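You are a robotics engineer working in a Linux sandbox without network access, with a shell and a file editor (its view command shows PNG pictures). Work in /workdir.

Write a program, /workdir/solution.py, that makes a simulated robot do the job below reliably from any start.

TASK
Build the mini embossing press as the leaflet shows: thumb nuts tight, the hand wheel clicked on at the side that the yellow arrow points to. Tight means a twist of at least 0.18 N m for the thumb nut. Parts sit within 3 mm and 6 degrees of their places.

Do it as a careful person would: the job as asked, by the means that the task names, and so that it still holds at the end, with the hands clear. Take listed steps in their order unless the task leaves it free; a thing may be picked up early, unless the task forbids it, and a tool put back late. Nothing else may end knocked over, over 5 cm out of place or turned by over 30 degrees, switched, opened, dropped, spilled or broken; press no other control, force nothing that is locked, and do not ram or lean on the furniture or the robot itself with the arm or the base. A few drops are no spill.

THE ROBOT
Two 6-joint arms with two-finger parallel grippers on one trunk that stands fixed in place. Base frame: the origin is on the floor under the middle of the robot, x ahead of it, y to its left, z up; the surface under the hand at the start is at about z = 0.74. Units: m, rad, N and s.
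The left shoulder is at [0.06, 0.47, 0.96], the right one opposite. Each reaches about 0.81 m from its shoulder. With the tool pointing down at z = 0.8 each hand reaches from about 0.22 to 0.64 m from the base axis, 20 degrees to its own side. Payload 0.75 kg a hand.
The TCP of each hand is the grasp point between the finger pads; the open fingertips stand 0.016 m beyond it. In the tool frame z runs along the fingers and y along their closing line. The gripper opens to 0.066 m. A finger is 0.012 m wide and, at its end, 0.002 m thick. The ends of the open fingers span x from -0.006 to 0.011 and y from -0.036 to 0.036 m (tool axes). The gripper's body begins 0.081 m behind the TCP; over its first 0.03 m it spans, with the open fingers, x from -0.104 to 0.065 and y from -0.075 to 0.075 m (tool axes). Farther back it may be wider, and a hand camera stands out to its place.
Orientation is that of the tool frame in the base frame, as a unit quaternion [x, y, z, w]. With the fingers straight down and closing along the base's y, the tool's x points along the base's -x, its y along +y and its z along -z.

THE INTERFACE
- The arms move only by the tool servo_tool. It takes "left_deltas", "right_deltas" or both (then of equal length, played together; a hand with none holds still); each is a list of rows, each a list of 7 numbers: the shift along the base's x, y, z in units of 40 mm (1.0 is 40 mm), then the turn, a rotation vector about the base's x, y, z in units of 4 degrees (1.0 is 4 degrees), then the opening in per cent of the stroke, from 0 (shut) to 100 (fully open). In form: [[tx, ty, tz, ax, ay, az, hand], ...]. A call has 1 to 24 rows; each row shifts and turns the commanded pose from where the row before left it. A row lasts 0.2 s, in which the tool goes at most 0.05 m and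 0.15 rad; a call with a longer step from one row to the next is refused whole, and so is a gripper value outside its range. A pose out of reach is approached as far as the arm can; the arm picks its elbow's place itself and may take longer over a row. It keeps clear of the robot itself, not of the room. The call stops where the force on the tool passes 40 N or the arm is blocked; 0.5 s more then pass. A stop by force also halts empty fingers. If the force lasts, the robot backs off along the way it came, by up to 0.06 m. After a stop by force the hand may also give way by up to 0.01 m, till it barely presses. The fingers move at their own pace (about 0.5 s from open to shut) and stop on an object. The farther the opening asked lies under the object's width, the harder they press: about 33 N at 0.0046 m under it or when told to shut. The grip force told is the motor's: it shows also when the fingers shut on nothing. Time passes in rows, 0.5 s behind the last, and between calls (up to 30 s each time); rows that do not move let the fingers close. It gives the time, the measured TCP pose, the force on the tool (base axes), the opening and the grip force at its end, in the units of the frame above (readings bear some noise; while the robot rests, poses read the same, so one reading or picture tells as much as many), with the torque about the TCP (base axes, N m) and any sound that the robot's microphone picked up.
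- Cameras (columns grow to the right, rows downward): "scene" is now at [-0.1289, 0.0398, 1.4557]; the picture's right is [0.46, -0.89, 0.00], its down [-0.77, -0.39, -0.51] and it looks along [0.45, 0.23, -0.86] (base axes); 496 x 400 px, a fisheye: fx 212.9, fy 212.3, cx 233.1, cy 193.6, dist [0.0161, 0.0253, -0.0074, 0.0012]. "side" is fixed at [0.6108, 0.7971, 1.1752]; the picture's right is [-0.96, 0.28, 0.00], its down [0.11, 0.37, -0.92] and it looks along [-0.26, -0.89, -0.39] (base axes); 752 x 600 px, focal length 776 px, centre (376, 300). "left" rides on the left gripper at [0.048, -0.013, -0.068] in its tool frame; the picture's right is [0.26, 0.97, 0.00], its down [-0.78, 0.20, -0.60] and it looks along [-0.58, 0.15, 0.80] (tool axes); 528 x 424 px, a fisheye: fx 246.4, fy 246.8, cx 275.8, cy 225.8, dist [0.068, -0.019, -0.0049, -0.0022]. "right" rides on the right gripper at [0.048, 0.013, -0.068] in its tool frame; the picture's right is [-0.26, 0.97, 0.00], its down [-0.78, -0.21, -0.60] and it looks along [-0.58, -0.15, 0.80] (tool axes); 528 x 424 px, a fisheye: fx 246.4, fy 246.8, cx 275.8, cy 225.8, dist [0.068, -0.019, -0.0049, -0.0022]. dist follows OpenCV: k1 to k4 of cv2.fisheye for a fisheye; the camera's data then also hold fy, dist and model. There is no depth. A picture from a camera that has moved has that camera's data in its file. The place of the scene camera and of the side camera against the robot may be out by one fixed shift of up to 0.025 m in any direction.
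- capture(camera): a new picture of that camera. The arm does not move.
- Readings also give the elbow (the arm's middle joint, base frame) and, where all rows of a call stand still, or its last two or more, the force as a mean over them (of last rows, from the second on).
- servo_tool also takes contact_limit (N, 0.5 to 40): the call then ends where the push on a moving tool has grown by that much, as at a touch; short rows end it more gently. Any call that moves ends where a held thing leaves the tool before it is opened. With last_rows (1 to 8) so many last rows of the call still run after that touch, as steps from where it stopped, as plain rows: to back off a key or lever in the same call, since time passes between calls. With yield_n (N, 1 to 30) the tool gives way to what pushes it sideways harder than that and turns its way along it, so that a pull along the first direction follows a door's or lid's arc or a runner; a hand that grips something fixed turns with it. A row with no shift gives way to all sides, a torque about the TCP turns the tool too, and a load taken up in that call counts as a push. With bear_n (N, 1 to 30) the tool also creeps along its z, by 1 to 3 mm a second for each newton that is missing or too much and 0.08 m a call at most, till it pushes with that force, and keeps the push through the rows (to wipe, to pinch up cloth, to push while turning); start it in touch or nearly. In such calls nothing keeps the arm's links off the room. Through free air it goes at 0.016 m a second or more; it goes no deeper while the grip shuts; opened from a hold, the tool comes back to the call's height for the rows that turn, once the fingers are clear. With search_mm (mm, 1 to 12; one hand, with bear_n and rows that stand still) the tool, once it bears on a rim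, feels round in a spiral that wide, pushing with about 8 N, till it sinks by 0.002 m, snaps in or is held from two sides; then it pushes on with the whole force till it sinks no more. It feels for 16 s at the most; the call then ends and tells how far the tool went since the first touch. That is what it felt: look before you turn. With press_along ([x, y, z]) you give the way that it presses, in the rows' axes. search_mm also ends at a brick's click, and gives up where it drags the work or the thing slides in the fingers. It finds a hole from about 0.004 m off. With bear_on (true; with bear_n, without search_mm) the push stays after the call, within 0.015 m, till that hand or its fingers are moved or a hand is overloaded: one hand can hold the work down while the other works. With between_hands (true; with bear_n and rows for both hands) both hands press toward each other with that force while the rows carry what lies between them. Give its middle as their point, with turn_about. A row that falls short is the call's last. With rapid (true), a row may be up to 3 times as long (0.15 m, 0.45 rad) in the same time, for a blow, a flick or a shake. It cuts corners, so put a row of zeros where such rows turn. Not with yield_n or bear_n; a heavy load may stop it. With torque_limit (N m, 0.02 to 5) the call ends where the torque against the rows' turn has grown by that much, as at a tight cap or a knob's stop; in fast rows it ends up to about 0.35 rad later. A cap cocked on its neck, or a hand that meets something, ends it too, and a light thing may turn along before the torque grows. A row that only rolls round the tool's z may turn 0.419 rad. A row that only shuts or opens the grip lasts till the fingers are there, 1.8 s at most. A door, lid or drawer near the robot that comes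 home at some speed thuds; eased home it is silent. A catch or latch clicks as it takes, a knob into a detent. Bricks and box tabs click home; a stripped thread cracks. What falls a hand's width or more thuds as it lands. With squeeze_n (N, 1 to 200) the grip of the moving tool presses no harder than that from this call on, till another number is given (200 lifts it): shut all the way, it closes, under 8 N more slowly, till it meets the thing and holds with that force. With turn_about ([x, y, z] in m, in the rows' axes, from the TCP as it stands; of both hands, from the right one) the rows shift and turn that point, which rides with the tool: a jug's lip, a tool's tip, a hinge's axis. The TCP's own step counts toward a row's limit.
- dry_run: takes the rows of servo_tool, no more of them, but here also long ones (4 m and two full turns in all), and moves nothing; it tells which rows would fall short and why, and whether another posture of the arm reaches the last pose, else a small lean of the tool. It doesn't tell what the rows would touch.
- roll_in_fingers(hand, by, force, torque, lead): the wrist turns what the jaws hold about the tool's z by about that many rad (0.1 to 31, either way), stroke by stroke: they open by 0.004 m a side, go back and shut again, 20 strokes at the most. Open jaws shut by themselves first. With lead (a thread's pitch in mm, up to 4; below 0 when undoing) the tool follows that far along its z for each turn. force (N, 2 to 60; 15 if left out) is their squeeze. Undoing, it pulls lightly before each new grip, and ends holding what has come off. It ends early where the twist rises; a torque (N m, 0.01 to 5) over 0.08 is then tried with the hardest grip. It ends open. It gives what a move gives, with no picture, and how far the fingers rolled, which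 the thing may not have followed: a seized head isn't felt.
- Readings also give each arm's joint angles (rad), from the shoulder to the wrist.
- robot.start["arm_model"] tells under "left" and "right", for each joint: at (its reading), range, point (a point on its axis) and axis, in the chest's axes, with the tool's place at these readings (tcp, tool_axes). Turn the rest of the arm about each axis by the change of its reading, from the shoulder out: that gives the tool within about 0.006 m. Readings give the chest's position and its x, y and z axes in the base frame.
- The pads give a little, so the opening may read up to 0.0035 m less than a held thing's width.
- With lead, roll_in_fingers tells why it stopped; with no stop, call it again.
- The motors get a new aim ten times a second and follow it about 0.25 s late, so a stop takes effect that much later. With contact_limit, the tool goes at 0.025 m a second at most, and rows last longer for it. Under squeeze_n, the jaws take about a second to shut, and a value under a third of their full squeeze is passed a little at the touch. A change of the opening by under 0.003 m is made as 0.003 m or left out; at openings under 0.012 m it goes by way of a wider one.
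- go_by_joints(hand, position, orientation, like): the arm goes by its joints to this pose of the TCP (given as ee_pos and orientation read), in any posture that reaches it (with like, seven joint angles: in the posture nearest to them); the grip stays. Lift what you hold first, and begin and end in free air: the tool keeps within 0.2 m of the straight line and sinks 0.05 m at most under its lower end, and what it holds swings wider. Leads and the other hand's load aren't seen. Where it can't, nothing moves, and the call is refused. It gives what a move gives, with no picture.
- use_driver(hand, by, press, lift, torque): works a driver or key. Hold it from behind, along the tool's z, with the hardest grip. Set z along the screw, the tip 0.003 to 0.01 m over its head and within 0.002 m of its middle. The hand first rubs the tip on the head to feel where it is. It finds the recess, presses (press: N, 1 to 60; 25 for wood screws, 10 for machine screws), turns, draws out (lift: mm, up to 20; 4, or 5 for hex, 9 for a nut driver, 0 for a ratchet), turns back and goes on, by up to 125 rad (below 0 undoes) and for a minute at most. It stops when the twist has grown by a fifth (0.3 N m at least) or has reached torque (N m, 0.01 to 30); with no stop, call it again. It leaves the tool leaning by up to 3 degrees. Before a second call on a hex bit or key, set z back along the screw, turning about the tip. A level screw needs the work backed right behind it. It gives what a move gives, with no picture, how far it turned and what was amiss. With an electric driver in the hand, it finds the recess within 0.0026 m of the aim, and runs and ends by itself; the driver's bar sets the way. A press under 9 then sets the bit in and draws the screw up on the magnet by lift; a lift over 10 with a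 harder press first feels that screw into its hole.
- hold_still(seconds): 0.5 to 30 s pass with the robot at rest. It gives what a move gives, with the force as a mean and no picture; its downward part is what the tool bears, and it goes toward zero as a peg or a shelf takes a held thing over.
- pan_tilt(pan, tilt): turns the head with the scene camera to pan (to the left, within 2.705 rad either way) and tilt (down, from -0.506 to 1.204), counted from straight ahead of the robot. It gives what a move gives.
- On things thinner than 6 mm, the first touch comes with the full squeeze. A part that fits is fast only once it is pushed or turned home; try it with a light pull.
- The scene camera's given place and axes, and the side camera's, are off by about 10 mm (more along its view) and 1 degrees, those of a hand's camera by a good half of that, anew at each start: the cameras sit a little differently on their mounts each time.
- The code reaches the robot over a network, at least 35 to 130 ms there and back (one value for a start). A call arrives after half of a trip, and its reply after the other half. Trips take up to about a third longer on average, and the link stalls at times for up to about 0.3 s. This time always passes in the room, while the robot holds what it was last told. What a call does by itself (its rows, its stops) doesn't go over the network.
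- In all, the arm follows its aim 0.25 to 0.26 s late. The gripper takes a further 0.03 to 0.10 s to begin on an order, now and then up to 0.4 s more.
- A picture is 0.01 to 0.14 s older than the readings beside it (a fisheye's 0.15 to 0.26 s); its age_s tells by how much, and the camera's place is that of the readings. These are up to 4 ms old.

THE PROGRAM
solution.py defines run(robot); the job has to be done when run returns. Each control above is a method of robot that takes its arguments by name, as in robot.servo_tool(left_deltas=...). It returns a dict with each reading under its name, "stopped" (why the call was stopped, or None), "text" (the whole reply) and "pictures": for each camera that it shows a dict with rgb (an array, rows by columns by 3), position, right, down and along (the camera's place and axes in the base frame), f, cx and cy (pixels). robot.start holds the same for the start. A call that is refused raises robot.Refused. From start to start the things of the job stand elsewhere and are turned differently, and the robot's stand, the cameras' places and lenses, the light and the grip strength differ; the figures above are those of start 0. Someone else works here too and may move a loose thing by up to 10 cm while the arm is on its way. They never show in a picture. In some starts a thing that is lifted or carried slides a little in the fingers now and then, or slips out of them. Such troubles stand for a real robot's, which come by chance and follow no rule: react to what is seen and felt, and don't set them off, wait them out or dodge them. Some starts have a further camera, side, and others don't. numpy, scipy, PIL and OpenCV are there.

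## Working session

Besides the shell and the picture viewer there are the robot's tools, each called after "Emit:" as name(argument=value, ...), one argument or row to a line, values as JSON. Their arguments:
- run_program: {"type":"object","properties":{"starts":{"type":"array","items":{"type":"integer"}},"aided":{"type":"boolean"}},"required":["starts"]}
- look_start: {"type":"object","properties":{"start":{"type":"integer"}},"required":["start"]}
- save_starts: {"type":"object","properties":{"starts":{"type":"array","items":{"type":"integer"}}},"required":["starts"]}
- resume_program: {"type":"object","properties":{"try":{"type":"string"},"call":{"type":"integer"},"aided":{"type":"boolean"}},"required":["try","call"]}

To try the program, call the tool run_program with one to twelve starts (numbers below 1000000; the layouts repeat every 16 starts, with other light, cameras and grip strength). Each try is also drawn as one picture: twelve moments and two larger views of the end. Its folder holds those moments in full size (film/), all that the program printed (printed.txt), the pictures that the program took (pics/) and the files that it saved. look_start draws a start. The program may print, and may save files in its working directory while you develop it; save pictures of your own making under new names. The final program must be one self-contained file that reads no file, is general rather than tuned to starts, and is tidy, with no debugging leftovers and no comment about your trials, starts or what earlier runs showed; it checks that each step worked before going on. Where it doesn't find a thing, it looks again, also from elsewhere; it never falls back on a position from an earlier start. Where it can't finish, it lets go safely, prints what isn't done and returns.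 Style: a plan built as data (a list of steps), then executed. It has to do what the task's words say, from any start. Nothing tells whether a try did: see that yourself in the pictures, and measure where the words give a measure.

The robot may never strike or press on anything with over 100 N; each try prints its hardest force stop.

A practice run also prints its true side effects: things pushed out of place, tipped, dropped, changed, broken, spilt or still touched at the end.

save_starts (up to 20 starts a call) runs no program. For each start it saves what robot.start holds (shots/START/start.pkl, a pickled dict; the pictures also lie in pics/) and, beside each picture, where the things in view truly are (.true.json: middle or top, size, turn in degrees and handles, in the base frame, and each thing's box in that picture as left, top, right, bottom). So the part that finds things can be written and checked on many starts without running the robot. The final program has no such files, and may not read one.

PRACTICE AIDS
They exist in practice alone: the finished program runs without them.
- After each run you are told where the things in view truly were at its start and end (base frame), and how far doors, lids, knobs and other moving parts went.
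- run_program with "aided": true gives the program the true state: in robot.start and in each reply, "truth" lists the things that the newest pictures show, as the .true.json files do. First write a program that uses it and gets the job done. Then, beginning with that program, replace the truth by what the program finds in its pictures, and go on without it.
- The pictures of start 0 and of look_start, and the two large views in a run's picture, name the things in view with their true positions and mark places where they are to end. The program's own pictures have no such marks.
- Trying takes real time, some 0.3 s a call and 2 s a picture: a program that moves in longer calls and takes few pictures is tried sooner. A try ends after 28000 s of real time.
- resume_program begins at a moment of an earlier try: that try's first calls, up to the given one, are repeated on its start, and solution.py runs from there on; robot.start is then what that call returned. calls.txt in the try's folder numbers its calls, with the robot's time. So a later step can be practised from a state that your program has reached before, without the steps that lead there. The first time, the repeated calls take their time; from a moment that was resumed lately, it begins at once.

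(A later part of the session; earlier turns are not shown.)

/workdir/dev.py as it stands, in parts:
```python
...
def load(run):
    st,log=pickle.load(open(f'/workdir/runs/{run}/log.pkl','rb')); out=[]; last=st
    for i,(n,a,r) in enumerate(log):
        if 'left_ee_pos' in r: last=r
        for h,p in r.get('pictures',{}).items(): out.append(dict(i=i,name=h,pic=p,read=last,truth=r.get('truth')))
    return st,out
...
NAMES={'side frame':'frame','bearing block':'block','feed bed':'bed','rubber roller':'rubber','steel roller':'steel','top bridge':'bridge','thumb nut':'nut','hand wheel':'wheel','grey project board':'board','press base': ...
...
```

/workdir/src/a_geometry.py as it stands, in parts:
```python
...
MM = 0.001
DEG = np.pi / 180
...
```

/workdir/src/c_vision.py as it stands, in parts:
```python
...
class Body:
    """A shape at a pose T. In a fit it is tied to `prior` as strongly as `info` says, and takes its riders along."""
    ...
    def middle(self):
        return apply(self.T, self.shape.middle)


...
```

```bash
cd /workdir; cat src/e_hand.py src/f_search.py
```

```text
# ---------------------------------------------------------------- driving one arm

DEAD_BAND = np.array([2.0, 14.0, 5.5, 2.5, 3.5, 2.5]) * 1e-3
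STIFFNESS = np.array([45.0, 265, 227, 10, 37, 10])
SAG = 0.045
OPEN = 66 * MM
ROW_SHIFT, ROW_TURN = 0.048, 0.145
MIRROR = np.diag([1.0, -1, 1, 1])


def eased(rows):
    """Shares of a way at the end of each row, for a move that would take that many rows at full speed."""
    speeds = np.r_[0.5, np.ones(int(rows)), 0.6, 0.25]
    return np.cumsum(speeds) / speeds.sum()


class Bulk:
    """Several bodies taken as one, to tell clearances."""

    def __init__(self, bodies):
        self.solids = Solids.joined([body.solids() for body in bodies])
        self.points = np.concatenate([body.hull() for body in bodies])
        self.girth = np.concatenate([body.shape.girth for body in bodies])

    def clearance(self, other, T, limit):
        """The gap between this bulk and another placed at T, at most limit."""
        return min(self.solids.distance(apply(T, other.points), other.girth, limit),
                   other.solids.distance(apply(inv(T), self.points), self.girth, limit))


class Hand(Arm):
    """An arm with its gripper, and what has been asked of them.

    `q` is where the joints are and `want` where they should be. The motors are sent to `aim`,
    which leads `want` by the sag and by `slack`, the part of the friction's dead band taken up."""

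    def __init__(self, start, name):
        super().__init__(start, name)
        self.name = name
        self.read(start)
        self.want = self.q
        self.slack = np.zeros(6)
        self.aim = self.q - self.sag(self.q)
        self.opening = OPEN
        self.side = 1 if name == "left" else -1
        self.load = None
        self.grasp = None

    def read(self, reply):
        self.q = self.joints(told_pose(reply, self.name))
        self.gap = reply[self.name + "_finger_gap"]
        self.twist = np.array(reply[self.name + "_moment"])

    @property
    def T(self):
        return self.tool(self.q)

    def gripper(self, T, gap):
        """The two fingers and the palm, with the tool at T."""
        out = pose(Y * gap / 2)
        return [Body("finger", T @ out), Body("finger", T @ MIRROR @ out),
                Body("palm", T if self.side > 0 else T @ MIRROR)]

    def forearm(self, q):
        """The forearm's pose."""
        _, places, axes = self.chain(q + self.error[:6], True)
        along = axes[3] * self.sense
        return self.foot(self.error) @ pose(places[3], np.c_[along, axes[1], cross(along, axes[1])])

    def bodies(self):
        return self.gripper(self.T, self.gap) + [Body("forearm", self.forearm(self.q))]

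    def sag(self, q):
        reach = np.linalg.norm((self.chain(q)[:3, 3] - self.shoulder)[:2])
        return np.array([0, SAG * reach, 0, 0, 0, 0])

    def rows_to(self, aim):
        """Rows that take the command to these joint angles."""
        step = between(self.chain(self.aim), self.chain(aim))
        self.aim = aim
        count = int(max(np.linalg.norm(step[:3]) / ROW_SHIFT, np.linalg.norm(step[3:]) / ROW_TURN)) + 1
        row = np.r_[step[:3] / 0.04, step[3:] / (4 * DEG)] / count
        return [row.tolist() + [float(100 * np.clip(self.opening / OPEN, 0, 1))]] * count

    def rows(self, path):
        """Rows that lead the joints along the path, crossing the dead band where a joint turns back."""
        rows = []
        for q in path:
            step = q - self.want
            slack = np.where(np.abs(step) > 2e-4, np.sign(step) * DEAD_BAND, self.slack)
            rows += self.rows_to(self.aim + step + slack - self.slack - self.sag(q) + self.sag(self.want))
            self.want, self.slack = q, slack
        return rows

    def easing(self):
        """Rows that take all strain off the joints without moving them."""
        aim = self.aim + self.q - self.want - self.slack
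        self.want, self.slack = self.q, np.zeros(6)
        return self.rows_to(aim)

    def forget_aim(self):
        """After a stop the robot commands the pose that it has."""
        self.want, self.slack, self.aim = self.q, np.zeros(6), self.q

    def give(self, q, force, torque=(0, 0, 0)):
        """How far the joints must be asked beyond q for the tool to push and twist that hard."""
        return self.jacobian(q).T @ np.r_[force, torque] / STIFFNESS

    def trim(self, miss, lever, tolerance):
        """The joint step that best makes up for a small miss of the point at `lever` from the TCP.
        A joint that would have to turn back is used only if that is worth its uncertain dead band."""
        J = self.jacobian(self.q + self.error[:6])
        J[:3] += cross(J[3:].T, lever).T
        J, miss = J / tolerance[:, None], miss / tolerance
        best, least = np.zeros(6), miss @ miss
        for used in itertools.product((0, 1), repeat=5):
            K = J * np.r_[1, used]
            step = np.linalg.solve(K.T @ K + np.eye(6) / 0.03 ** 2, K.T @ miss)
            doubt = (0.15 * np.abs(np.sign(step) * DEAD_BAND - self.slack) + 3e-4) * (step != 0)
            cost = ((J @ step - miss) ** 2).sum() + ((J * doubt) ** 2).sum()
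            if cost < least:
                best, least = step, cost
        return best

    def swing(self, start, end, shift=0.034, turn=0.12):
        """A path from one posture to another, straight in joint space and gentle at its ends."""
        marks = [self.chain(start + (end - start) * t) for t in np.linspace(0, 1, 7)]
        moves = np.array([apart(a, b) for a, b in zip(marks, marks[1:])])
        return [start + (end - start) * t for t in eased((moves / [shift, turn]).max() * 6)]

    def line(self, start, end, shift=0.008, turn=0.06):
        """A path of the true tool from one pose to another, straight in space."""
        step = between(start, end)
        rows = max(np.linalg.norm(step[:3]) / shift, np.linalg.norm(step[3:]) / turn)
        return list(self.solve(np.array([nudged(start, step * t) for t in eased(rows)])))

    def leaning(self, x, y, z, heading, tilt):
        """Poses whose camera looks along `heading` and whose fingers lean away from the shoulder."""
        x, y, z, heading, tilt = np.broadcast_arrays(x, y, z, heading, tilt)
        out = np.arctan2(y - self.shoulder[1], x - self.shoulder[0])
        T = np.tile(np.eye(4), x.shape + (1, 1))
        T[..., :3, :3] = about(2, out) @ about(1, -tilt) @ about(2, heading - out) @ DOWN
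        T[..., :3, 3] = np.stack([x, y, z], -1)
        return T
# ---------------------------------------------------------------- finding things in pictures

UPRIGHT = np.eye(3)
ON_SIDE, ON_END = about(0, np.pi / 2), about(1, np.pi / 2)
# For each kind: the ways it may lie, each with the turns (degrees) to try about the vertical.
HALF_TURN, FULL_TURN = range(0, 180, 30), range(0, 360, 30)
POSTURES = dict(
    base=[(UPRIGHT, range(0, 180, 20))],
    board=[(UPRIGHT, range(0, 180, 6))],
    leaflet=[(about(1, 29 * DEG), range(-30, 31, 10))],
    frame=[(UPRIGHT, HALF_TURN), (ON_SIDE, FULL_TURN)],
    bridge=[(UPRIGHT, HALF_TURN), (about(1, 0.3), FULL_TURN), (about(1, 0.6), FULL_TURN), (about(0, 0.25), FULL_TURN)],
    bed=[(UPRIGHT, range(0, 180, 22))],
    wheel=[(UPRIGHT, FULL_TURN), (ON_SIDE, [0]), (ON_SIDE.T, [0])],
    nut=[(UPRIGHT, [0]), (ON_SIDE, HALF_TURN)],
    block=[(UPRIGHT, HALF_TURN), (ON_SIDE, HALF_TURN), (ON_END, HALF_TURN)],
    rubber=[(UPRIGHT, range(0, 180, 20))],
    steel=[(UPRIGHT, range(0, 360, 20))],
)
CELL = 4 * MM
SURE = 0.55
# Things that look much the same when turned about by a half turn, and the y of the point they turn about.
NEAR_TWINS = dict(base=0, steel=0, wheel=-18 * MM)


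def ground(low, high, z):
    """A level lattice of points."""
    axes = np.arange(low[0], high[0], CELL), np.arange(low[1], high[1], CELL), [z]
    return np.stack(np.meshgrid(*axes, indexing="ij"), -1)[:, :, 0]


def lying(kind, R, place):
    """The pose of a part that lies on the board with this rotation, its middle over this place."""
    shape = SHAPES[kind]
    lowest = (shape.hull @ R[2] - shape.girth).min()
    level = TABLE_TOP if kind in ("board", "leaflet") else BOARD_TOP
    return pose(np.r_[(place - R @ shape.middle)[:2], level - lowest], R)


def agreement(views, lattice, colour, known):
    """How well the views agree that each point has this colour."""
    points = lattice.reshape(-1, 3)
    votes, voters = np.full(len(points), 0.05 * np.log(0.1)), np.full(len(points), 0.05)
    for view in views:
        weight = view.sees(points, known) / (1 + (np.linalg.norm(points - view.T[:3, 3], axis=1) / 0.35) ** 2)
        votes += weight * np.log(0.1 + 0.9 * view.chance(view.project(points), COLOURS.index(colour)))
        voters += weight
    return np.exp(votes / voters).reshape(lattice.shape[:2])


def guesses_at(kind, views, low, high, known, count):
    """The poses in which a part would best fill the space that has its colour, and no more than that."""
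    shape = SHAPES[kind]
    rotations = [about(2, turn * DEG) @ R for R, turns in POSTURES[kind] for turn in turns]
    standing = Body(kind, lying(kind, rotations[0], Z))
    top = standing.T[2, 3] if kind == "base" else standing.hull()[:, 2].max()
    lattices = [ground(low, high, BOARD_TOP + share * (top - BOARD_TOP)) for share in (0.2, 0.5, 0.8)]
    slices = [agreement(views, lattice, shape.colour, known) for lattice in lattices]
    half = (int(shape.reach / CELL) + 3) * CELL
    scores = []
    for R in rotations:
        solids = shape.convex.moved(lying(kind, R, np.zeros(3)), 1.5 * MM if kind != "leaflet" else CELL)
        cuts = [solids.contain(ground([-half] * 2, [half + CELL / 2] * 2, lattice[0, 0, 2])) for lattice in lattices]
        cores = np.array(cuts, float)
        rims = np.array([cv2.dilate(core, np.ones((7, 7))) for core in cores]) - cores
        kernels = cores / cores.sum() - 0.7 * rims / rims.sum()
        scores.append(sum(cv2.filter2D(cut, -1, kernel) for cut, kernel in zip(slices, kernels)))
    scores, guesses = np.array(scores), []
    info = np.diag(1 / np.array([0.02, 0.02, 0.008, 0.2, 0.2, 0.5]) ** 2)
    while len(guesses) < count and scores.max() > 0.05:
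        k, i, j = np.unravel_index(scores.argmax(), scores.shape)
        guesses.append(Body(kind, lying(kind, rotations[k], lattices[0][i, j]), info))
        near = np.linalg.norm(lattices[0] - lattices[0][i, j], axis=-1) < 0.6 * shape.reach
        scores[:, near] *= 0.9
        scores[k, near] = 0
    return guesses


def clearest(views, body, known, count):
    """The views that show most of a body."""
    def shown(view):
        return view.sees(body.hull()[::5], known).sum() / np.linalg.norm(view.T[:3, 3] - body.middle()) ** 2
    return [view for view in sorted(views, key=shown, reverse=True)[:count] if shown(view) > 0]


def confirm(body, views, known):
    """Fit a guess to the pictures, and tell how well it matches them."""
    views = clearest(views, body, known, 4)
    wide = np.clip(body.shape.reach / MM / 4, 6, 20)
    for reaches in ((wide, wide * 0.7, 4), (wide * 0.7, 4, 3, 2)):
        quality = match(fit(views, [body], [body], reaches, known)) if views else 0
        if quality < SURE / 2:
            break
    return quality


def right_way_round(body, views, known):
    if body.kind not in NEAR_TWINS:
        return body
    twin = Body(body.kind, body.T @ pose(2 * Y * NEAR_TWINS[body.kind], about(2, np.pi)))
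    rivals = body.loosen(5 * MM, 0.1), twin.loosen(5 * MM, 0.1)
    views = clearest(views, body, known, 8)
    return max(rivals, key=lambda rival: match(fit(views, [rival], [rival], (4, 3, 2), known)))


def find(kind, count, views, low, high, known):
    """Up to `count` things of a kind within an area, besides those known."""
    found = []
    while len(found) < count:
        guesses = guesses_at(kind, views, low, high, known + found, 14)
        tried = [(confirm(guess, views, known + found), guess) for guess in guesses]
        quality, body = max(tried, key=lambda pair: pair[0], default=(0, None))
        if quality < SURE:
            break
        found.append(right_way_round(body, views, known + found))
    return found
```

```bash
cd /workdir; cat src/g_cell.py src/h_survey.py harness.py x3.py dev.py
```

```text
# ---------------------------------------------------------------- moving and looking

class Trouble(Exception):
    """Something did not go as it should."""


ROOM = 18 * MM
LIFTS = [np.array([0, shoulder, elbow, 0, pitch, 0]) for shoulder, elbow, pitch in
         ((0, 0, 0), (-0.15, 0, 0.15), (-0.4, 0.3, 0.1), (-0.3, 0, 0.3), (-0.7, 0.5, 0.2))]


class Lookouts:
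    """The poses, well above everything on the table, from which one hand may take a picture."""

    def __init__(self, hand, view):
        self.hand, self.view = hand, view
        self.tools = hand.leaning(*np.meshgrid(
            np.arange(0.25, 0.63, 0.04), hand.side * np.arange(-0.14, 0.57, 0.04), (0.925, 0.975),
            np.arange(0, 360, 30) * DEG, np.array([0, 15, 30, 42]) * DEG)).reshape(-1, 4, 4)
        self.update(np.inf)

    def update(self, farthest):
        """Keep those that the arm reaches as now calibrated, and map the part of the picture between the fingers."""
        hand, view = self.hand, self.view
        q = hand.solve(self.tools)
        usable = (hand.comfort(q) > 0.1) & (self.tools[:, 0, 3] < farthest)
        self.q, self.cameras = q[usable], self.tools[usable] @ hand.eye()
        rows, columns = np.nonzero(view.valid)
        ends = apply(hand.eye(), view.rays(np.c_[columns, rows]))
        fingers = Solids.joined([finger.solids(4 * MM) for finger in hand.gripper(np.eye(4), OPEN)[:2]])
        free = np.zeros(view.valid.shape, np.uint8)
        free[rows, columns] = fingers.hit(hand.eye()[:3, 3], ends) > 1
        self.margin = cv2.distanceTransform(free, cv2.DIST_L2, 5) / view.focal[0]

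    def sight(self, points):
        """For each lookout and point: how far off it is, and by what angle it is clear of fingers and frame."""
        local = (points - self.cameras[:, None, :3, 3]) @ self.cameras[:, :3, :3]
        return np.linalg.norm(local, axis=-1), self.margin[self.view.cell(self.view.pixels(local))]

    def varied(self, centre, radius, farthest, count, taken):
        """Postures that all show a ball, as unlike each other and those already taken as can be."""
        distance, margin = (v[:, 0] for v in self.sight(centre[None]))
        spare = np.minimum(margin - radius / distance, 2 * (farthest - distance))
        q = self.q[spare >= min(0, np.sort(spare)[-8 * count])]
        scale, chosen = np.array([2, 1.5, 1.5, 1.5, 1.5, 0.6]), []
        for _ in range(count):
            others = np.array(taken + chosen or [q.mean(0)])
            chosen.append(q[np.linalg.norm((q[:, None] - others) * scale, axis=2).min(1).argmax()])
        return chosen


class Cell:
    """The robot, and what it knows of the things before it."""

    def __init__(self, robot):
        self.robot = robot
        self.hands = [Hand(robot.start, name) for name in HANDS]
        self.lookouts = {hand: Lookouts(hand, View(robot.start["pictures"][hand.name])) for hand in self.hands}
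        self.furniture = Body("furniture", np.eye(4))
        self.things = []

    def other(self, hand):
        return self.hands[hand is self.hands[0]]

    def command(self, tool, **arguments):
        reply = getattr(self.robot, tool)(**arguments)
        for hand in self.hands:
            hand.read(reply)
            if hand.load:
                hand.load.put(hand.T @ hand.grasp)
        return reply

    def play(self, rows, still=1, **options):
        """Send each hand its rows. Returns the last reply; a stop raises Trouble."""
        count = max(map(len, rows.values())) + still
        rows = {hand.name + "_deltas": own + [[0] * 6 + own[-1][6:]] * (count - len(own))
                for hand, own in rows.items()}
        for first in range(0, count, 24):
            reply = self.command("servo_tool", **{name: own[first:first + 24] for name, own in rows.items()}, **options)
            if reply["stopped"]:
                for hand in self.hands:
                    if hand.name + "_deltas" in rows:
                        hand.forget_aim()
                raise Trouble(reply["stopped"])
        return reply

    def follow(self, hand, path, still=1):
        """Lead a free arm along a path of joint angles."""
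        if not np.isfinite(path).all():
            raise Trouble("out of reach")
        self.play({hand: hand.rows(path)}, still)
        hand.want = hand.q

    def slide(self, hand, T, speed=0.012):
        self.follow(hand, hand.line(hand.T, T, speed))

    def set_fingers(self, hand, opening):
        hand.opening = opening
        self.play({hand: hand.rows_to(hand.aim)})

    def obstacles(self, hand=None, but=()):
        """Everything that stands about, with the other arm if a hand is given."""
        arm = self.other(hand).bodies() if hand else []
        return Bulk([body for body in [self.furniture] + self.things + arm if body not in but])

    def route(self, hand, goal):
        """A path to a posture that keeps clear of everything, or None."""
        load = [Body(hand.load.kind, hand.grasp)] if hand.load else []
        world = self.obstacles(hand, [hand.load])
        gripper, forearm = Bulk(hand.gripper(np.eye(4), max(hand.gap, hand.opening)) + load), \
            Bulk([Body("forearm", np.eye(4))])

        def room(q):
            return min(world.clearance(gripper, hand.tool(q), ROOM), world.clearance(forearm, hand.forearm(q), ROOM))

        ends = [(hand.tool(q)[:3, 3], room(q)) for q in (hand.q, goal)]

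        def clear(q):
            place = hand.tool(q)[:3, 3]
            wanted = min(ROOM, *(gap - 2 * MM + 0.15 * np.linalg.norm(place - end) for end, gap in ends))
            return room(q) >= wanted and (hand.comfort(q) > min(0, hand.comfort(hand.q)) - 0.1)

        options = sorted(([hand.q, hand.q + up, goal + down, goal] for up in LIFTS for down in LIFTS),
                         key=lambda marks: np.linalg.norm(np.diff(marks, axis=0), axis=1).sum())
        for marks in options:
            legs = [(a, b) for a, b in zip(marks, marks[1:]) if (a != b).any()]
            if all(clear(q) for a, b in legs for q in hand.swing(a, b, 0.015, 0.1)):
                return [q for a, b in legs for q in hand.swing(a, b)] or [goal]
        return None

    def travel(self, hand, goal):
        """Go to a posture, after sending the other arm home if it is in the way."""
        path = self.route(hand, goal) if np.isfinite(goal).all() else None
        if path is None and np.isfinite(goal).all():
            self.park(self.other(hand))
            path = self.route(hand, goal)
        if path is None:
            raise Trouble("no clear way for the " + hand.name + " arm")
        self.follow(hand, path, 2)

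    def park(self, hand):
        home = hand.solve(hand.leaning(0.33, 0.38 * hand.side, 1.0, -0.4 * hand.side, 0))
        path = self.route(hand, home) if np.abs(hand.q - home).max() > 0.1 else None
        if path:
            self.follow(hand, path, 0)

    def snap(self, hand):
        view = View(self.robot.capture(camera=hand.name)["pictures"][hand.name], hand)
        hand.want, hand.q = hand.want + view.q - hand.q, view.q
        view.gap, view.beside = hand.gap, [body.solids() for body in self.other(hand).bodies()[:3]]
        self.mask_fingers(view, 1 * MM)
        return view

    def mask_fingers(self, view, margin):
        view.hiders = view.beside + [finger.solids(margin)
                                     for finger in view.arm.gripper(view.arm.tool(view.q), view.gap)[:2]]

    def tour(self, hand, postures):
        """Take a picture in each of these postures, nearest first."""
        views, postures = [], list(postures)
        while postures:
            goal = postures.pop(int(np.abs(np.array(postures) - hand.q).max(1).argmin()))
            try:
                self.travel(hand, goal)
            except Trouble:
                continue
            views.append(self.snap(hand))
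        return views
# ---------------------------------------------------------------- the first survey

KIT = dict(leaflet=1, frame=2, bed=2, bridge=1, wheel=1, nut=4, block=2, rubber=1, steel=1)
TABLE_LOW, TABLE_HIGH = np.array([0.2, -0.62]), np.array([0.72, 0.62])
LEVEL = np.diag(1 / np.array([0.05, 0.05, 1e-5, 1e-5, 1e-5, 0.2]) ** 2)


def levelled(T, z):
    return pose([*T[:2, 3], z], about(2, np.arctan2(T[1, 0], T[0, 0])))


class Survey(Cell):
    """Finds the things on the table, and with them how the arms and their cameras truly stand."""

    def glimpse_base(self):
        """Where the head camera roughly sees the base."""
        for pan in (0, 0.35, -0.35):
            self.command("pan_tilt", pan=pan, tilt=0.9)
            view = View(self.robot.capture(camera="scene")["pictures"]["scene"])
            for guess in guesses_at("base", [view], TABLE_LOW, TABLE_HIGH, [], 1):
                return guess.T[:3, 3]
        raise Trouble("the base is not in sight")

    def balance(self, views, place):
        """Take each camera's colours against the grey of the board round the base."""
        points = ground(place - 0.17, place + 0.17, BOARD_TOP).reshape(-1, 3)
        for hand in self.hands:
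            own = [view for view in views if view.arm is hand]
            rgb = np.concatenate([view.smooth[view.cell(view.project(points[view.sees(points)]))] for view in own])
            hand.grey = np.median(rgb[(np.abs(tones(rgb, USUAL_GREY)) < [0.25, 0.15, 0.6]).all(1)], 0)
            for view in own:
                view.sort_colours(hand.grey)

    def adjust(self, views, bodies, reaches):
        """Fit arms, views and bodies together. The first body stays level at its height."""
        for reach in reaches:
            for body in bodies:
                body.loosen(10 * MM, 0.2)
            bodies[0].info = LEVEL
            sightings = fit(views, bodies, self.hands + views + bodies, [reach], self.things)
            for view in views:
                self.mask_fingers(view, 1 * MM)
        return sightings

    def calibrate(self, place):
        """Look at the base from many sides until both arms' errors are known. Returns the pictures."""
        views, sights = [], {}
        for _ in range(3):
            for hand in self.hands:
                if sum(view.arm is hand for view in sights) < 4:
                    self.park(self.other(hand))
                    taken = [view.q for view in views if view.arm is hand]
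                    views += self.tour(hand, self.lookouts[hand].varied(place + 0.02 * Z, 0.12, 0.33, 7, taken))
            self.balance(views, place)
            for view in views:
                self.mask_fingers(view, 5 * MM)
                for seen in find("base", 1, [view], place - 0.17, place + 0.17, []) if view not in sights else []:
                    sights[view] = seen.T
        if any(sum(view.arm is hand for view in sights) < 2 for hand in self.hands):
            raise Trouble("a hand camera does not find the base")
        poses = list(sights.values())
        base = Body("base", levelled(min(poses, key=lambda T: sum(apart(T, U)[0] for U in poses)), BOARD_TOP + 16 * MM))
        self.things = [base]
        for view, T in sights.items():
            T = min(T, T @ pose(R=about(2, np.pi)), key=lambda U: apart(U, base.T)[1])
            view.T = base.T @ inv(T) @ view.T
        for shift, turn in ((20 * MM, 5 * DEG), (3 * MM, 1 * DEG), (0.2 * MM, 0.05 * DEG)):
            for view in sights:
                view.info = sigmas(shift, turn)
            self.adjust(list(sights), [base], [4])
        for view in views:
            view.T = view.arm.camera(view.q)
        self.adjust(views, [base], [8, 5, 3, 2])
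        self.things = [right_way_round(base, views, [])]
        return views

    def cover(self, low, high, views, wanted):
        """More pictures, until every spot of an area has been in about that many from near by."""
        points = ground(low, high, BOARD_TOP + 0.02)[::10, ::10].reshape(-1, 3)

        def worth(distance):
            return np.clip((0.42 - distance) / 0.14, 0, 1)

        lack = wanted - sum(view.sees(points) * worth(np.linalg.norm(points - view.T[:3, 3], axis=1)) for view in views)
        offers, chosen = {}, {hand: [] for hand in self.hands}
        for hand, lookouts in self.lookouts.items():
            distance, margin = lookouts.sight(points)
            offers[hand] = worth(distance) * (margin > 0.08)
        for _ in range(14):
            gains = {hand: offer @ np.maximum(lack, 0) ** 2 for hand, offer in offers.items()}
            hand = max(gains, key=lambda hand: gains[hand].max())
            if gains[hand].max() < 0.05 * len(points):
                break
            best, cameras = gains[hand].argmax(), self.lookouts[hand].cameras[:, :3, 3]
            chosen[hand].append(self.lookouts[hand].q[best])
            lack = lack - offers[hand][best]
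            offers[hand][np.linalg.norm(cameras - cameras[best], axis=1) < 0.07] = 0
        return [view for hand, postures in chosen.items() for view in self.tour(hand, postures)]

    def known(self, kind):
        return [thing for thing in self.things if thing.kind == kind]

    def survey(self):
        for hand in self.hands:
            self.park(hand)
        place = self.glimpse_base()
        for lookouts in self.lookouts.values():
            lookouts.update(place[0] + 0.07)
        views = self.calibrate(place)
        self.base = self.things[0]
        place = self.base.T[:3, 3]
        for lookouts in self.lookouts.values():
            lookouts.update(place[0] + 0.07)
        self.low, self.high = place[:2] - [0.24, 0.43], place[:2] + [0.19, 0.43]
        for wanted in (2.5, 4, 5.5):
            views += self.cover(self.low, self.high, views, wanted)
            if not self.known("board"):
                for board in find("board", 1, views, self.low - 0.05, self.high + 0.05, self.things):
                    board.T = levelled(board.T, BOARD_TOP)
                    board.T = board.T @ pose(R=about(2, np.pi * (board.T[0, 0] < 0)))
                    self.things.insert(0, board)
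                    self.adjust(views, self.things, [6, 4, 2])
                    self.things.append(Body("cradles", board.T))
                    self.things[-1].ride(board)
            for kind, count in KIT.items():
                beyond = 0.3 * X[:2] * (kind == "leaflet")
                self.things += find(kind, count - len(self.known(kind)), views, self.low + beyond,
                                    self.high + beyond, [thing for thing in self.things if thing.kind != "board"])
            self.adjust(views, [thing for thing in self.things if not thing.carrier], [4, 3, 2, 2])
            if self.known("board") and all(len(self.known(kind)) == count for kind, count in KIT.items()):
                break
        for lookouts in self.lookouts.values():
            lookouts.update(place[0] + 0.1)
        return views
import pickle, time, traceback
class Tap:
    """development only: records calls"""
    def __init__(self,robot): self.r=robot; self.start=robot.start; self.Refused=robot.Refused; self.log=[]; self.t=0
    def __getattr__(self,n):
        def f(**k):
            r=getattr(self.r,n)(**k); self.log.append((n,k,r)); self.t=r.get('t',self.t); return r
        return f
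    def save(self): pickle.dump((self.start,self.log),open('log.pkl','wb'))
NOTES=open('notes.txt','w') if __name__!='dev' else None
def note(*a):
    print(*a,file=NOTES,flush=True)
np.set_printoptions(precision=2,suppress=True,linewidth=200)
def run(robot):
    tap=Tap(robot); cell=Survey(tap)
    try:
        views=cell.survey()
        print(len(views),[b.kind[:3] for b in cell.things],round(tap.t))
    except Exception: print(traceback.format_exc()[-600:])
    pickle.dump(([h.error for h in cell.hands],[(b.kind,b.T) for b in cell.things],[h.grey for h in cell.hands]),open('cal.pkl','wb'))
    tap.save()
# development helpers
import pickle, time, glob, sys, json, os
for f in sorted(glob.glob('/workdir/src/*.py')):
    if os.path.basename(f)[0] in os.environ.get('MODS','abcdefghijklmnop'): exec(compile(open(f).read(),f,'exec'))
np.set_printoptions(precision=2,suppress=True,linewidth=200)
from PIL import Image
def load(run):
    st,log=pickle.load(open(f'/workdir/runs/{run}/log.pkl','rb')); out=[]; last=st
    for i,(n,a,r) in enumerate(log):
        if 'left_ee_pos' in r: last=r
        for h,p in r.get('pictures',{}).items(): out.append(dict(i=i,name=h,pic=p,read=last,truth=r.get('truth')))
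    return st,out
def draw(view,sightings,scale=2,box=None,flip=True):
    im=cv2.resize(view.image.astype(np.uint8),None,fx=scale,fy=scale,interpolation=cv2.INTER_CUBIC)
    def P(u): return tuple(int(round(v)) for v in ((u+0.5)*scale-0.5)*16)
    for s in sightings:
        if s.view is not view or s.body is None or not len(s.k): continue
        e=s.errors()[0]; U=view.project(apply(s.body.T,s.place))
        for u,f,w,r in zip(U,s.found,s.strength,e):
            ok=abs(r)<1.2 and w>0.3
            cv2.circle(im,P(u),int(16*scale*0.28),(0,255,0) if ok else (255,0,0),-1,cv2.LINE_AA,4)
    if box is not None:
        (x,y),h=box; x,y,h=int(x*scale),int(y*scale),int(h*scale); im=cv2.copyMakeBorder(im,h*2,h*2,h*2,h*2,cv2.BORDER_CONSTANT)[max(y+h,0):y+3*h,max(x+h,0):x+3*h]
    return np.ascontiguousarray(im[::-1,::-1]) if flip else im
def mont(ims,cols,out,size=None,labels=None):
    if size: ims=[cv2.resize(i,(size,int(size*i.shape[0]/i.shape[1])),interpolation=cv2.INTER_AREA) for i in ims]
    h=max(i.shape[0] for i in ims); w=max(i.shape[1] for i in ims); W=np.zeros((h*((len(ims)+cols-1)//cols),w*cols,3),np.uint8)
    for n,i in enumerate(ims):
        i=i.copy()
        if labels: cv2.putText(i,str(labels[n]),(3,14),0,0.45,(255,255,0),1,cv2.LINE_AA)
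        W[n//cols*h:n//cols*h+i.shape[0],n%cols*w:n%cols*w+i.shape[1]]=i
    Image.fromarray(W).save(out)
def zoom(view,body,sightings,size=390,margin=1.15):
    U=view.project(apply(body.T,body.shape.hull)); U=U[view.valid[view.cell(U)]]
    if not len(U): return np.zeros((size,size,3),np.uint8)
    c=(U.min(0)+U.max(0))/2; h=max((U.max(0)-U.min(0)).max()/2*margin,20)
    return cv2.resize(draw(view,sightings,max(2,int(np.ceil(size/2/h))),(c,h)),(size,size),interpolation=cv2.INTER_AREA)
def greymask(v):
    s=cv2.GaussianBlur(v.image,(0,0),1.5)+4
    g=(np.abs(np.log(s[...,0]/s[...,2])-0.08)<0.2)&(np.abs(np.log(s[...,1]/s[...,2]))<0.15)&(s.mean(2)>60)
    return cv2.erode(g.astype(np.uint8),np.ones((5,5)))>0
STARTS=(0,2,3,4,5,6,7,8,11,13,14,15)
def survey(s):
    st,P=load(f'009_start{s}'); H={h:Hand(st,h) for h in HANDS}; V=[]
    for p in P:
        h=H[p['name']]; h.read(p['read']); V.append(View(p['pic'],h)); V[-1].gap=h.gap
    return st,H,V
NAMES={'side frame':'frame','bearing block':'block','feed bed':'bed','rubber roller':'rubber','steel roller':'steel','top bridge':'bridge','thumb nut':'nut','hand wheel':'wheel','grey project board':'board','press base':'base'}
def score(ss):
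    a=np.sum([s.support() for s in ss]+[(0,0,0)],0); return a[0]/(a[1]+1e-9),a[0]
def gripper(T,gap,name):
    M=np.diag([1.,-1,1,1]); f=pose(Y*gap/2)
    return [Body('finger',T@f),Body('finger',T@M@f),Body('palm',T if name=='left' else T@M)]
def hide(v,grow=1*MM):
    v.hiders=[b.solids(grow) for b in gripper(v.arm.tool(v.q),v.gap,v.arm.name)[:2]]
def calibrated(s):
    st,H,V=survey(s); E,B=pickle.load(open(f'/workdir/cal/{s}.pkl','rb'))
    for h,e in zip(H.values(),E): h.error=e
    for v in V: v.T=v.arm.camera(v.q); hide(v)
    return st,H,V,[Body(k,T,sigmas(2*MM,.1)) for k,T in B]
def bestviews(V,b,B,n): return sorted(V,key=lambda v:-Edges(v,b,B).k.size/np.linalg.norm(v.T[:3,3]-b.middle())**2)[:n]

def whiten(H,V,board):
    rng=np.random.default_rng(0); pts=apply(board.T,np.c_[rng.uniform(-.15,.15,1500),rng.uniform(-.32,.32,1500),np.zeros(1500)])
    for h in H.values():
        c=np.concatenate([v.smooth[v.cell(v.project(pts[v.sees(pts)]))] for v in V if v.arm is h]); h.grey=np.median(c,0)
    for v in V: v.sort_colours(v.arm.grey)
```

```bash
cd /workdir; cat > build.sh <<'E'
#!/bin/bash
# usage: build.sh extra.py
cd /workdir; cat src/*.py harness.py $1 > solution.py; python -m py_compile solution.py && wc -l solution.py
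E
chmod +x build.sh; ./build.sh x3.py; ls shots; ls runs/009_start0 runs/009_start0/film | head -40
```

```text
1403 solution.py
0
1
10
11
12
13
14
15
2
3
4
5
6
7
8
9
runs/009_start0:
calls.txt
film
film.png
log.pkl
pics
printed.txt
solution.py

runs/009_start0/film:
00_0s.png
01_7s.png
02_7s.png
03_14s.png
04_21s.png
05_30s.png
06_30s.png
07_35s.png
08_41s.png
09_47s.png
10_47s.png
11_48s.png
```

Emit:
run_program(
  starts=[0,2,11,15],
)

```text
start 0: the program ran to its end; ended at 189 s after 69 calls; force stops 0; side effects: none; picture: runs/010_start0/film.png
truly, at the start (base frame, m): side frame middle [0.535, 0.155, 0.788], turned -90.0 degrees; bearing block middle [0.461, 0.317, 0.761], turned 95.0 degrees; feed bed middle [0.622, 0.309, 0.764], turned 84.0 degrees; side frame middle [0.535, 0.213, 0.788], turned -90.0 degrees; bearing block middle [0.6, 0.108, 0.761], turned -11.0 degrees; feed bed middle [0.581, -0.26, 0.766], turned -155.0 degrees; rubber roller middle [0.349, 0.225, 0.765], turned 4.0 degrees; steel roller middle [0.349, -0.165, 0.765], turned 4.0 degrees; top bridge middle [0.551, -0.118, 0.774], turned -155.0 degrees; thumb nut middle [0.292, 0.07, 0.756], turned -156.0 degrees; thumb nut middle [0.306, -0.012, 0.756], turned -18.0 degrees; thumb nut middle [0.435, -0.095, 0.756], turned -90.0 degrees; thumb nut middle [0.443, -0.148, 0.756], turned -143.0 degrees; hand wheel middle [0.425, -0.239, 0.775], turned 15.0 degrees; grey project board middle [0.45, 0.03, 0.753], turned -90.0 degrees; press base middle [0.485, 0.03, 0.805], turned -90.0 degrees
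truly, at the end (base frame, m): side frame middle [0.535, 0.155, 0.788], turned -90.0 degrees; bearing block middle [0.461, 0.317, 0.761], turned 95.0 degrees; feed bed middle [0.622, 0.309, 0.764], turned 84.0 degrees; side frame middle [0.535, 0.213, 0.788], turned -90.0 degrees; bearing block middle [0.6, 0.108, 0.761], turned -11.0 degrees; feed bed middle [0.581, -0.26, 0.766], turned -155.0 degrees; rubber roller middle [0.349, 0.225, 0.765], turned 4.0 degrees; steel roller middle [0.349, -0.165, 0.765], turned 4.0 degrees; top bridge middle [0.551, -0.118, 0.774], turned -155.0 degrees; thumb nut middle [0.292, 0.07, 0.756], turned -156.0 degrees; thumb nut middle [0.306, -0.012, 0.756], turned -18.0 degrees; thumb nut middle [0.435, -0.095, 0.756], turned -90.0 degrees; thumb nut middle [0.443, -0.148, 0.756], turned -143.0 degrees; hand wheel middle [0.425, -0.239, 0.775], turned 15.0 degrees; grey project board middle [0.45, 0.03, 0.753], turned -90.0 degrees; press base middle [0.485, 0.03, 0.805], turned -90.0 degrees
28 ['boa', 'bas', 'cra', 'lea', 'fra', 'fra', 'bed', 'bri', 'whe', 'nut', 'nut', 'nut', 'nut', 'blo', 'blo', 'rub', 'ste', 'bed'] 189

start 2: the program ran to its end; ended at 129 s after 51 calls; force stops 0; side effects: none; picture: runs/010_start2/film.png
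truly, at the start (base frame, m): side frame middle [0.585, 0.055, 0.788], turned -90.0 degrees; bearing block middle [0.472, 0.208, 0.761], turned 120.0 degrees; feed bed middle [0.606, 0.208, 0.766], turned -113.0 degrees; side frame middle [0.585, 0.113, 0.788], turned -90.0 degrees; bearing block middle [0.375, -0.035, 0.761], turned -78.0 degrees; feed bed middle [0.552, -0.38, 0.766], turned 6.0 degrees; rubber roller middle [0.399, 0.125, 0.765], turned 4.0 degrees; steel roller middle [0.399, -0.266, 0.765], turned 4.0 degrees; top bridge middle [0.611, -0.285, 0.771], turned -1.0 degrees; thumb nut middle [0.42, 0.04, 0.756], turned 0.0 degrees; thumb nut middle [0.39, -0.105, 0.756], turned -90.0 degrees; thumb nut middle [0.506, -0.243, 0.756], turned -23.0 degrees; thumb nut middle [0.454, -0.263, 0.756], turned -170.0 degrees; hand wheel middle [0.475, -0.339, 0.775], turned 14.0 degrees; grey project board middle [0.5, -0.07, 0.753], turned -90.0 degrees; press base middle [0.535, -0.07, 0.805], turned -90.0 degrees
truly, at the end (base frame, m): side frame middle [0.585, 0.055, 0.788], turned -90.0 degrees; bearing block middle [0.472, 0.208, 0.761], turned 120.0 degrees; feed bed middle [0.606, 0.208, 0.766], turned -113.0 degrees; side frame middle [0.585, 0.113, 0.788], turned -90.0 degrees; bearing block middle [0.375, -0.035, 0.761], turned -78.0 degrees; feed bed middle [0.552, -0.38, 0.766], turned 6.0 degrees; rubber roller middle [0.399, 0.125, 0.765], turned 4.0 degrees; steel roller middle [0.399, -0.266, 0.765], turned 4.0 degrees; top bridge middle [0.611, -0.285, 0.771], turned -1.0 degrees; thumb nut middle [0.42, 0.04, 0.756], turned 0.0 degrees; thumb nut middle [0.39, -0.105, 0.756], turned -90.0 degrees; thumb nut middle [0.506, -0.243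, 0.756], turned -23.0 degrees; thumb nut middle [0.454, -0.263, 0.756], turned -170.0 degrees; hand wheel middle [0.475, -0.339, 0.775], turned 14.0 degrees; press base middle [0.535, -0.07, 0.805], turned -90.0 degrees; grey project board middle [0.5, -0.07, 0.753], turned -90.0 degrees
20 ['boa', 'bas', 'cra', 'lea', 'fra', 'fra', 'bed', 'bed', 'bri', 'whe', 'nut', 'nut', 'nut', 'nut', 'blo', 'blo', 'rub', 'ste'] 129

start 11: the program ran to its end; ended at 119 s after 47 calls; force stops 0; side effects: none; picture: runs/010_start11/film.png
truly, at the start (base frame, m): side frame middle [0.485, 0.005, 0.788], turned -90.0 degrees; bearing block middle [0.342, 0.09, 0.761], turned 109.0 degrees; feed bed middle [0.417, 0.202, 0.766], turned 26.0 degrees; side frame middle [0.485, 0.063, 0.788], turned -90.0 degrees; bearing block middle [0.491, 0.206, 0.761], turned -161.0 degrees; feed bed middle [0.536, -0.412, 0.766], turned -49.0 degrees; rubber roller middle [0.299, 0.075, 0.765], turned 4.0 degrees; steel roller middle [0.299, -0.315, 0.765], turned 4.0 degrees; top bridge middle [0.485, -0.28, 0.774], turned -90.0 degrees; thumb nut middle [0.296, -0.064, 0.756], turned 51.0 degrees; thumb nut middle [0.279, -0.206, 0.756], turned -75.0 degrees; thumb nut middle [0.36, -0.282, 0.756], turned -166.0 degrees; thumb nut middle [0.418, -0.326, 0.756], turned 79.0 degrees; hand wheel middle [0.375, -0.389, 0.775], turned 14.0 degrees; press base middle [0.435, -0.12, 0.805], turned -90.0 degrees; grey project board middle [0.4, -0.12, 0.753], turned -90.0 degrees
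truly, at the end (base frame, m): side frame middle [0.485, 0.005, 0.788], turned -90.0 degrees; bearing block middle [0.342, 0.09, 0.761], turned 109.0 degrees; feed bed middle [0.417, 0.202, 0.766], turned 26.0 degrees; side frame middle [0.485, 0.063, 0.788], turned -90.0 degrees; bearing block middle [0.491, 0.206, 0.761], turned -161.0 degrees; feed bed middle [0.536, -0.412, 0.766], turned -49.0 degrees; rubber roller middle [0.299, 0.075, 0.765], turned 4.0 degrees; steel roller middle [0.299, -0.315, 0.765], turned 4.0 degrees; top bridge middle [0.485, -0.28, 0.774], turned -90.0 degrees; thumb nut middle [0.296, -0.064, 0.756], turned 51.0 degrees; thumb nut middle [0.279, -0.206, 0.756], turned -75.0 degrees; thumb nut middle [0.36, -0.282, 0.756], turned -166.0 degrees; thumb nut middle [0.418, -0.326, 0.756], turned 79.0 degrees; hand wheel middle [0.375, -0.389, 0.775], turned 14.0 degrees; press base middle [0.435, -0.12, 0.805], turned -90.0 degrees; grey project board middle [0.4, -0.12, 0.753], turned -90.0 degrees
19 ['boa', 'bas', 'cra', 'lea', 'fra', 'fra', 'bed', 'bed', 'bri', 'whe', 'nut', 'nut', 'nut', 'nut', 'blo', 'blo', 'rub', 'ste'] 119

start 15: the program ran to its end; ended at 162 s after 58 calls; force stops 0; side effects: none; picture: runs/010_start15/film.png
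truly, at the start (base frame, m): side frame middle [0.535, 0.005, 0.788], turned -90.0 degrees; bearing block middle [0.416, 0.175, 0.761], turned 20.0 degrees; feed bed middle [0.514, 0.125, 0.766], turned 28.0 degrees; side frame middle [0.535, 0.063, 0.788], turned -90.0 degrees; bearing block middle [0.41, -0.239, 0.761], turned 174.0 degrees; feed bed middle [0.483, -0.478, 0.763], turned -133.0 degrees; rubber roller middle [0.349, 0.075, 0.765], turned 4.0 degrees; steel roller middle [0.349, -0.316, 0.765], turned 4.0 degrees; top bridge middle [0.608, -0.281, 0.767], turned -116.0 degrees; thumb nut middle [0.319, -0.101, 0.756], turned -123.0 degrees; thumb nut middle [0.276, -0.153, 0.752], turned -89.0 degrees; thumb nut middle [0.451, -0.264, 0.756], turned 88.0 degrees; thumb nut middle [0.455, -0.329, 0.756], turned -49.0 degrees; hand wheel middle [0.425, -0.389, 0.775], turned 14.0 degrees; press base middle [0.485, -0.12, 0.805], turned -90.0 degrees; grey project board middle [0.45, -0.12, 0.753], turned -90.0 degrees
truly, at the end (base frame, m): side frame middle [0.535, 0.005, 0.788], turned -90.0 degrees; bearing block middle [0.416, 0.175, 0.761], turned 20.0 degrees; feed bed middle [0.514, 0.125, 0.766], turned 28.0 degrees; side frame middle [0.535, 0.063, 0.788], turned -90.0 degrees; bearing block middle [0.41, -0.239, 0.761], turned 174.0 degrees; feed bed middle [0.483, -0.478, 0.763], turned -133.0 degrees; rubber roller middle [0.349, 0.075, 0.765], turned 4.0 degrees; steel roller middle [0.349, -0.316, 0.765], turned 4.0 degrees; top bridge middle [0.608, -0.281, 0.767], turned -116.0 degrees; thumb nut middle [0.319, -0.101, 0.756], turned -123.0 degrees; thumb nut middle [0.276, -0.153, 0.752], turned -89.0 degrees; thumb nut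 middle [0.451, -0.264, 0.756], turned 88.0 degrees; thumb nut middle [0.455, -0.329, 0.756], turned -49.0 degrees; hand wheel middle [0.425, -0.389, 0.775], turned 14.0 degrees; press base middle [0.485, -0.12, 0.805], turned -90.0 degrees; grey project board middle [0.45, -0.12, 0.753], turned -90.0 degrees
25 ['boa', 'bas', 'cra', 'fra', 'fra', 'bed', 'bri', 'whe', 'nut', 'nut', 'nut', 'nut', 'blo', 'blo', 'rub', 'ste', 'lea', 'bed'] 162
```

```bash
cd /workdir; cat > t25.py <<'E'
from dev import *
import re
for s in (0,2,11,15):
    E,B,G=pickle.load(open(f'runs/010_start{s}/cal.pkl','rb'))
    tr=[]
    for f in glob.glob(f'shots/{s}/pics/*.true.json'):
        j=json.load(open(f)); tr+= j if isinstance(j,list) else j.get('things',[])
    print(s)
    out=[]
    for k,T in B:
        b=Body(k,T); c=[t for t in tr if NAMES.get(t['name'])==k]
        if not c: continue
        t=min(c,key=lambda t:np.linalg.norm(np.array(t['centre'])-b.middle()))
        out.append(f"{k}{((b.middle()-t['centre'])/MM).round(1)} t{np.degrees(np.arccos(min(1,abs(T[2,2])))):.0f}/{t.get('tilt',0):.0f}")
    print('; '.join(out))
    for e in E: print(e[:6]/DEG,e[6:9]/MM,e[9:12]/DEG,e[12:15]/MM,e[15:]/DEG)
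E
OMP_NUM_THREADS=1 python t25.py; cat runs/010_start0/calls.txt | cut -c1-100 | awk 'NR%4==0'
```

```text
0
board[  8.6 -68.7  -8.5] t0/0; base[  3.2 -87.7   0.5] t0/0; frame[ 90.9 -81.2   0.3] t0/0; frame[  60.9 -131.     0.3] t0/0; bed[-160.2  -95.9    0.9] t1/0; bridge[ -82.5 -100.7   -5.9] t0/0; wheel[-127.3  -18.4   -0.6] t35/90; nut[-82.5 -40.9   0.5] t5/0; nut[-62.1   9.1   1.7] t62/0; nut[ 6.9 11.   0.8] t0/0; nut[51.2  6.8  0.8] t1/0; block[  27.5 -158.     0.4] t1/0; block[16.3 93.6  0.5] t1/0; rubber[123.3 -44.6  -0.1] t87/90; steel[-78.3  10.3  -0.8] t76/90; bed[   6.5 -168.   -17.4] t27/0
[ 0.49  0.33  0.31 -1.73 -0.58  1.76] [288.55  69.53   2.68] [  0.11  -0.49 -31.09] [ 6.43 -7.48 -9.74] [ 0.26  0.21 -0.27]
[-0.46  0.3  -0.23 -3.74 -1.23 -1.17] [-198.82  207.6    -1.55] [ -0.13  -0.27 -29.37] [1.7  2.16 1.11] [-0.02 -0.2  -0.19]
2
board[ 2.8 49.1 -8.5] t0/0; base[ 0.6 61.4  0.5] t0/0; frame[-65.5  68.   -0.4] t0/0; frame[-45.6  13.4  -0.2] t0/0; bed[106.7  85.8   1.3] t0/0; bed[-99.6  70.1   0.3] t1/0; bridge[ 69.5 103.   -4.7] t23/24; wheel[97.1 56.7  0.4] t22/90; nut[-30.5  15.1   0.7] t2/0; nut[20.  25.1  2.3] t6/0; nut[62.2 61.7  2.1] t6/0; nut[21.3 13.   0.9] t2/0; block[-2.1  4.   0.1] t1/0; block[-92.   23.7  -0.8] t1/0; rubber[-59.    2.8  -1. ] t7/90; steel[76.  26.9  0.1] t57/90
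[-0.31 -0.16 -0.06  0.91  1.63 -1.21] [-155.33 -130.96    1.93] [-0.01  0.27 20.11] [-7.54  4.88 -3.36] [-0.1  -0.39  0.19]
[ 0.32 -0.09 -0.26 -1.59 -0.21 -0.63] [164.3  -78.4    0.18] [-0.21  0.13 20.41] [-8.35 -0.31  9.37] [-0.36  0.09 -0.11]
11
board[11.4 25.4 -8.5] t0/0; base[10.3 34.6  0.8] t0/0; frame[-24.9 -14.4   0.4] t0/0; frame[-40.5  41.5   0.4] t0/0; bed[84.8 72.1  1.4] t1/0; bed[-75.3  19.    1. ] t1/0; bridge[51.3 53.8 -5.3] t1/0; wheel[84.5 28.   0.4] t5/90; nut[56.2 20.6  2.3] t6/0; nut[39.1 -4.6  0.1] t5/0; nut[ 0.2 -4.2  1. ] t3/0; nut[66.1 37.4  2.2] t5/0; block[-42.9   2.7   0.4] t0/0; block[-78.9  38.6   0.6] t0/0; rubber[-37.3  -8.5  -0.4] t20/90; steel[67.2  4.9 -0.4] t55/90
[-0.23  0.14  0.14 -1.21 -0.51 -0.11] [-135.28  -88.31    1.74] [ 0.33 -0.28 14.83] [ 2.66  1.51 -7.02] [-1.11 -0.6   0.01]
[ 0.24  0.31  0.01 -0.38 -1.06  0.6 ] [113.14 -54.41   0.63] [ 0.04 -0.2  15.35] [ 5.48 -1.2  -1.53] [0.14 0.66 0.1 ]
15
board[-23.7 -56.7  -8.5] t0/0; base[-25.9 -69.4   0.8] t0/0; frame[ 15.  -94.8   0.3] t0/0; frame[ 35.5 -40.3   0.2] t0/0; bed[-151.5  -46.3    0.3] t8/8; bridge[ -92.4 -101.4   -4.9] t24/25; wheel[-116.8  -31.6    0.4] t61/90; nut[-97.4 -46.    1.1] t2/0; nut[-78.4  16.7   1.3] t1/0; nut[ -8.8 -12.4   0.9] t2/0; nut[-25.2   6.4   0.7] t90/90; block[-63.1 -35.5   0.7] t1/0; block[ 82.3 -63.2   0.6] t1/0; rubber[ 51.1 -33.7   0.1] t53/90; steel[-86.2  -8.4  -0.3] t77/90; bed[ 58.5 -94.6   1.3] t1/0
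[ 0.33 -0.03  0.22 -2.75 -0.97  2.4 ] [205.34  41.87   1.27] [  0.23  -0.17 -21.1 ] [4.84 0.79 0.47] [ 0.23 -0.05 -0.39]
[-0.32 -0.04 -0.15 -0.44  2.66  0.67] [-114.38  100.32   -0.56] [  0.09   0.11 -20.2 ] [ 1.65 -9.65  4.23] [ 0.02 -0.32  0.13]
4 7.3 s capture
8 15.1 s capture
12 23.8 s capture
16 31.0 s capture
20 46.7 s servo_tool
24 56.0 s servo_tool
28 64.0 s servo_tool
32 74.3 s capture
36 80.0 s capture
40 99.7 s capture
44 112.2 s capture
48 125.1 s servo_tool
52 160.7 s servo_tool
56 169.3 s servo_tool
60 177.1 s servo_tool
64 180.3 s capture
68 189.3 s servo_tool
```

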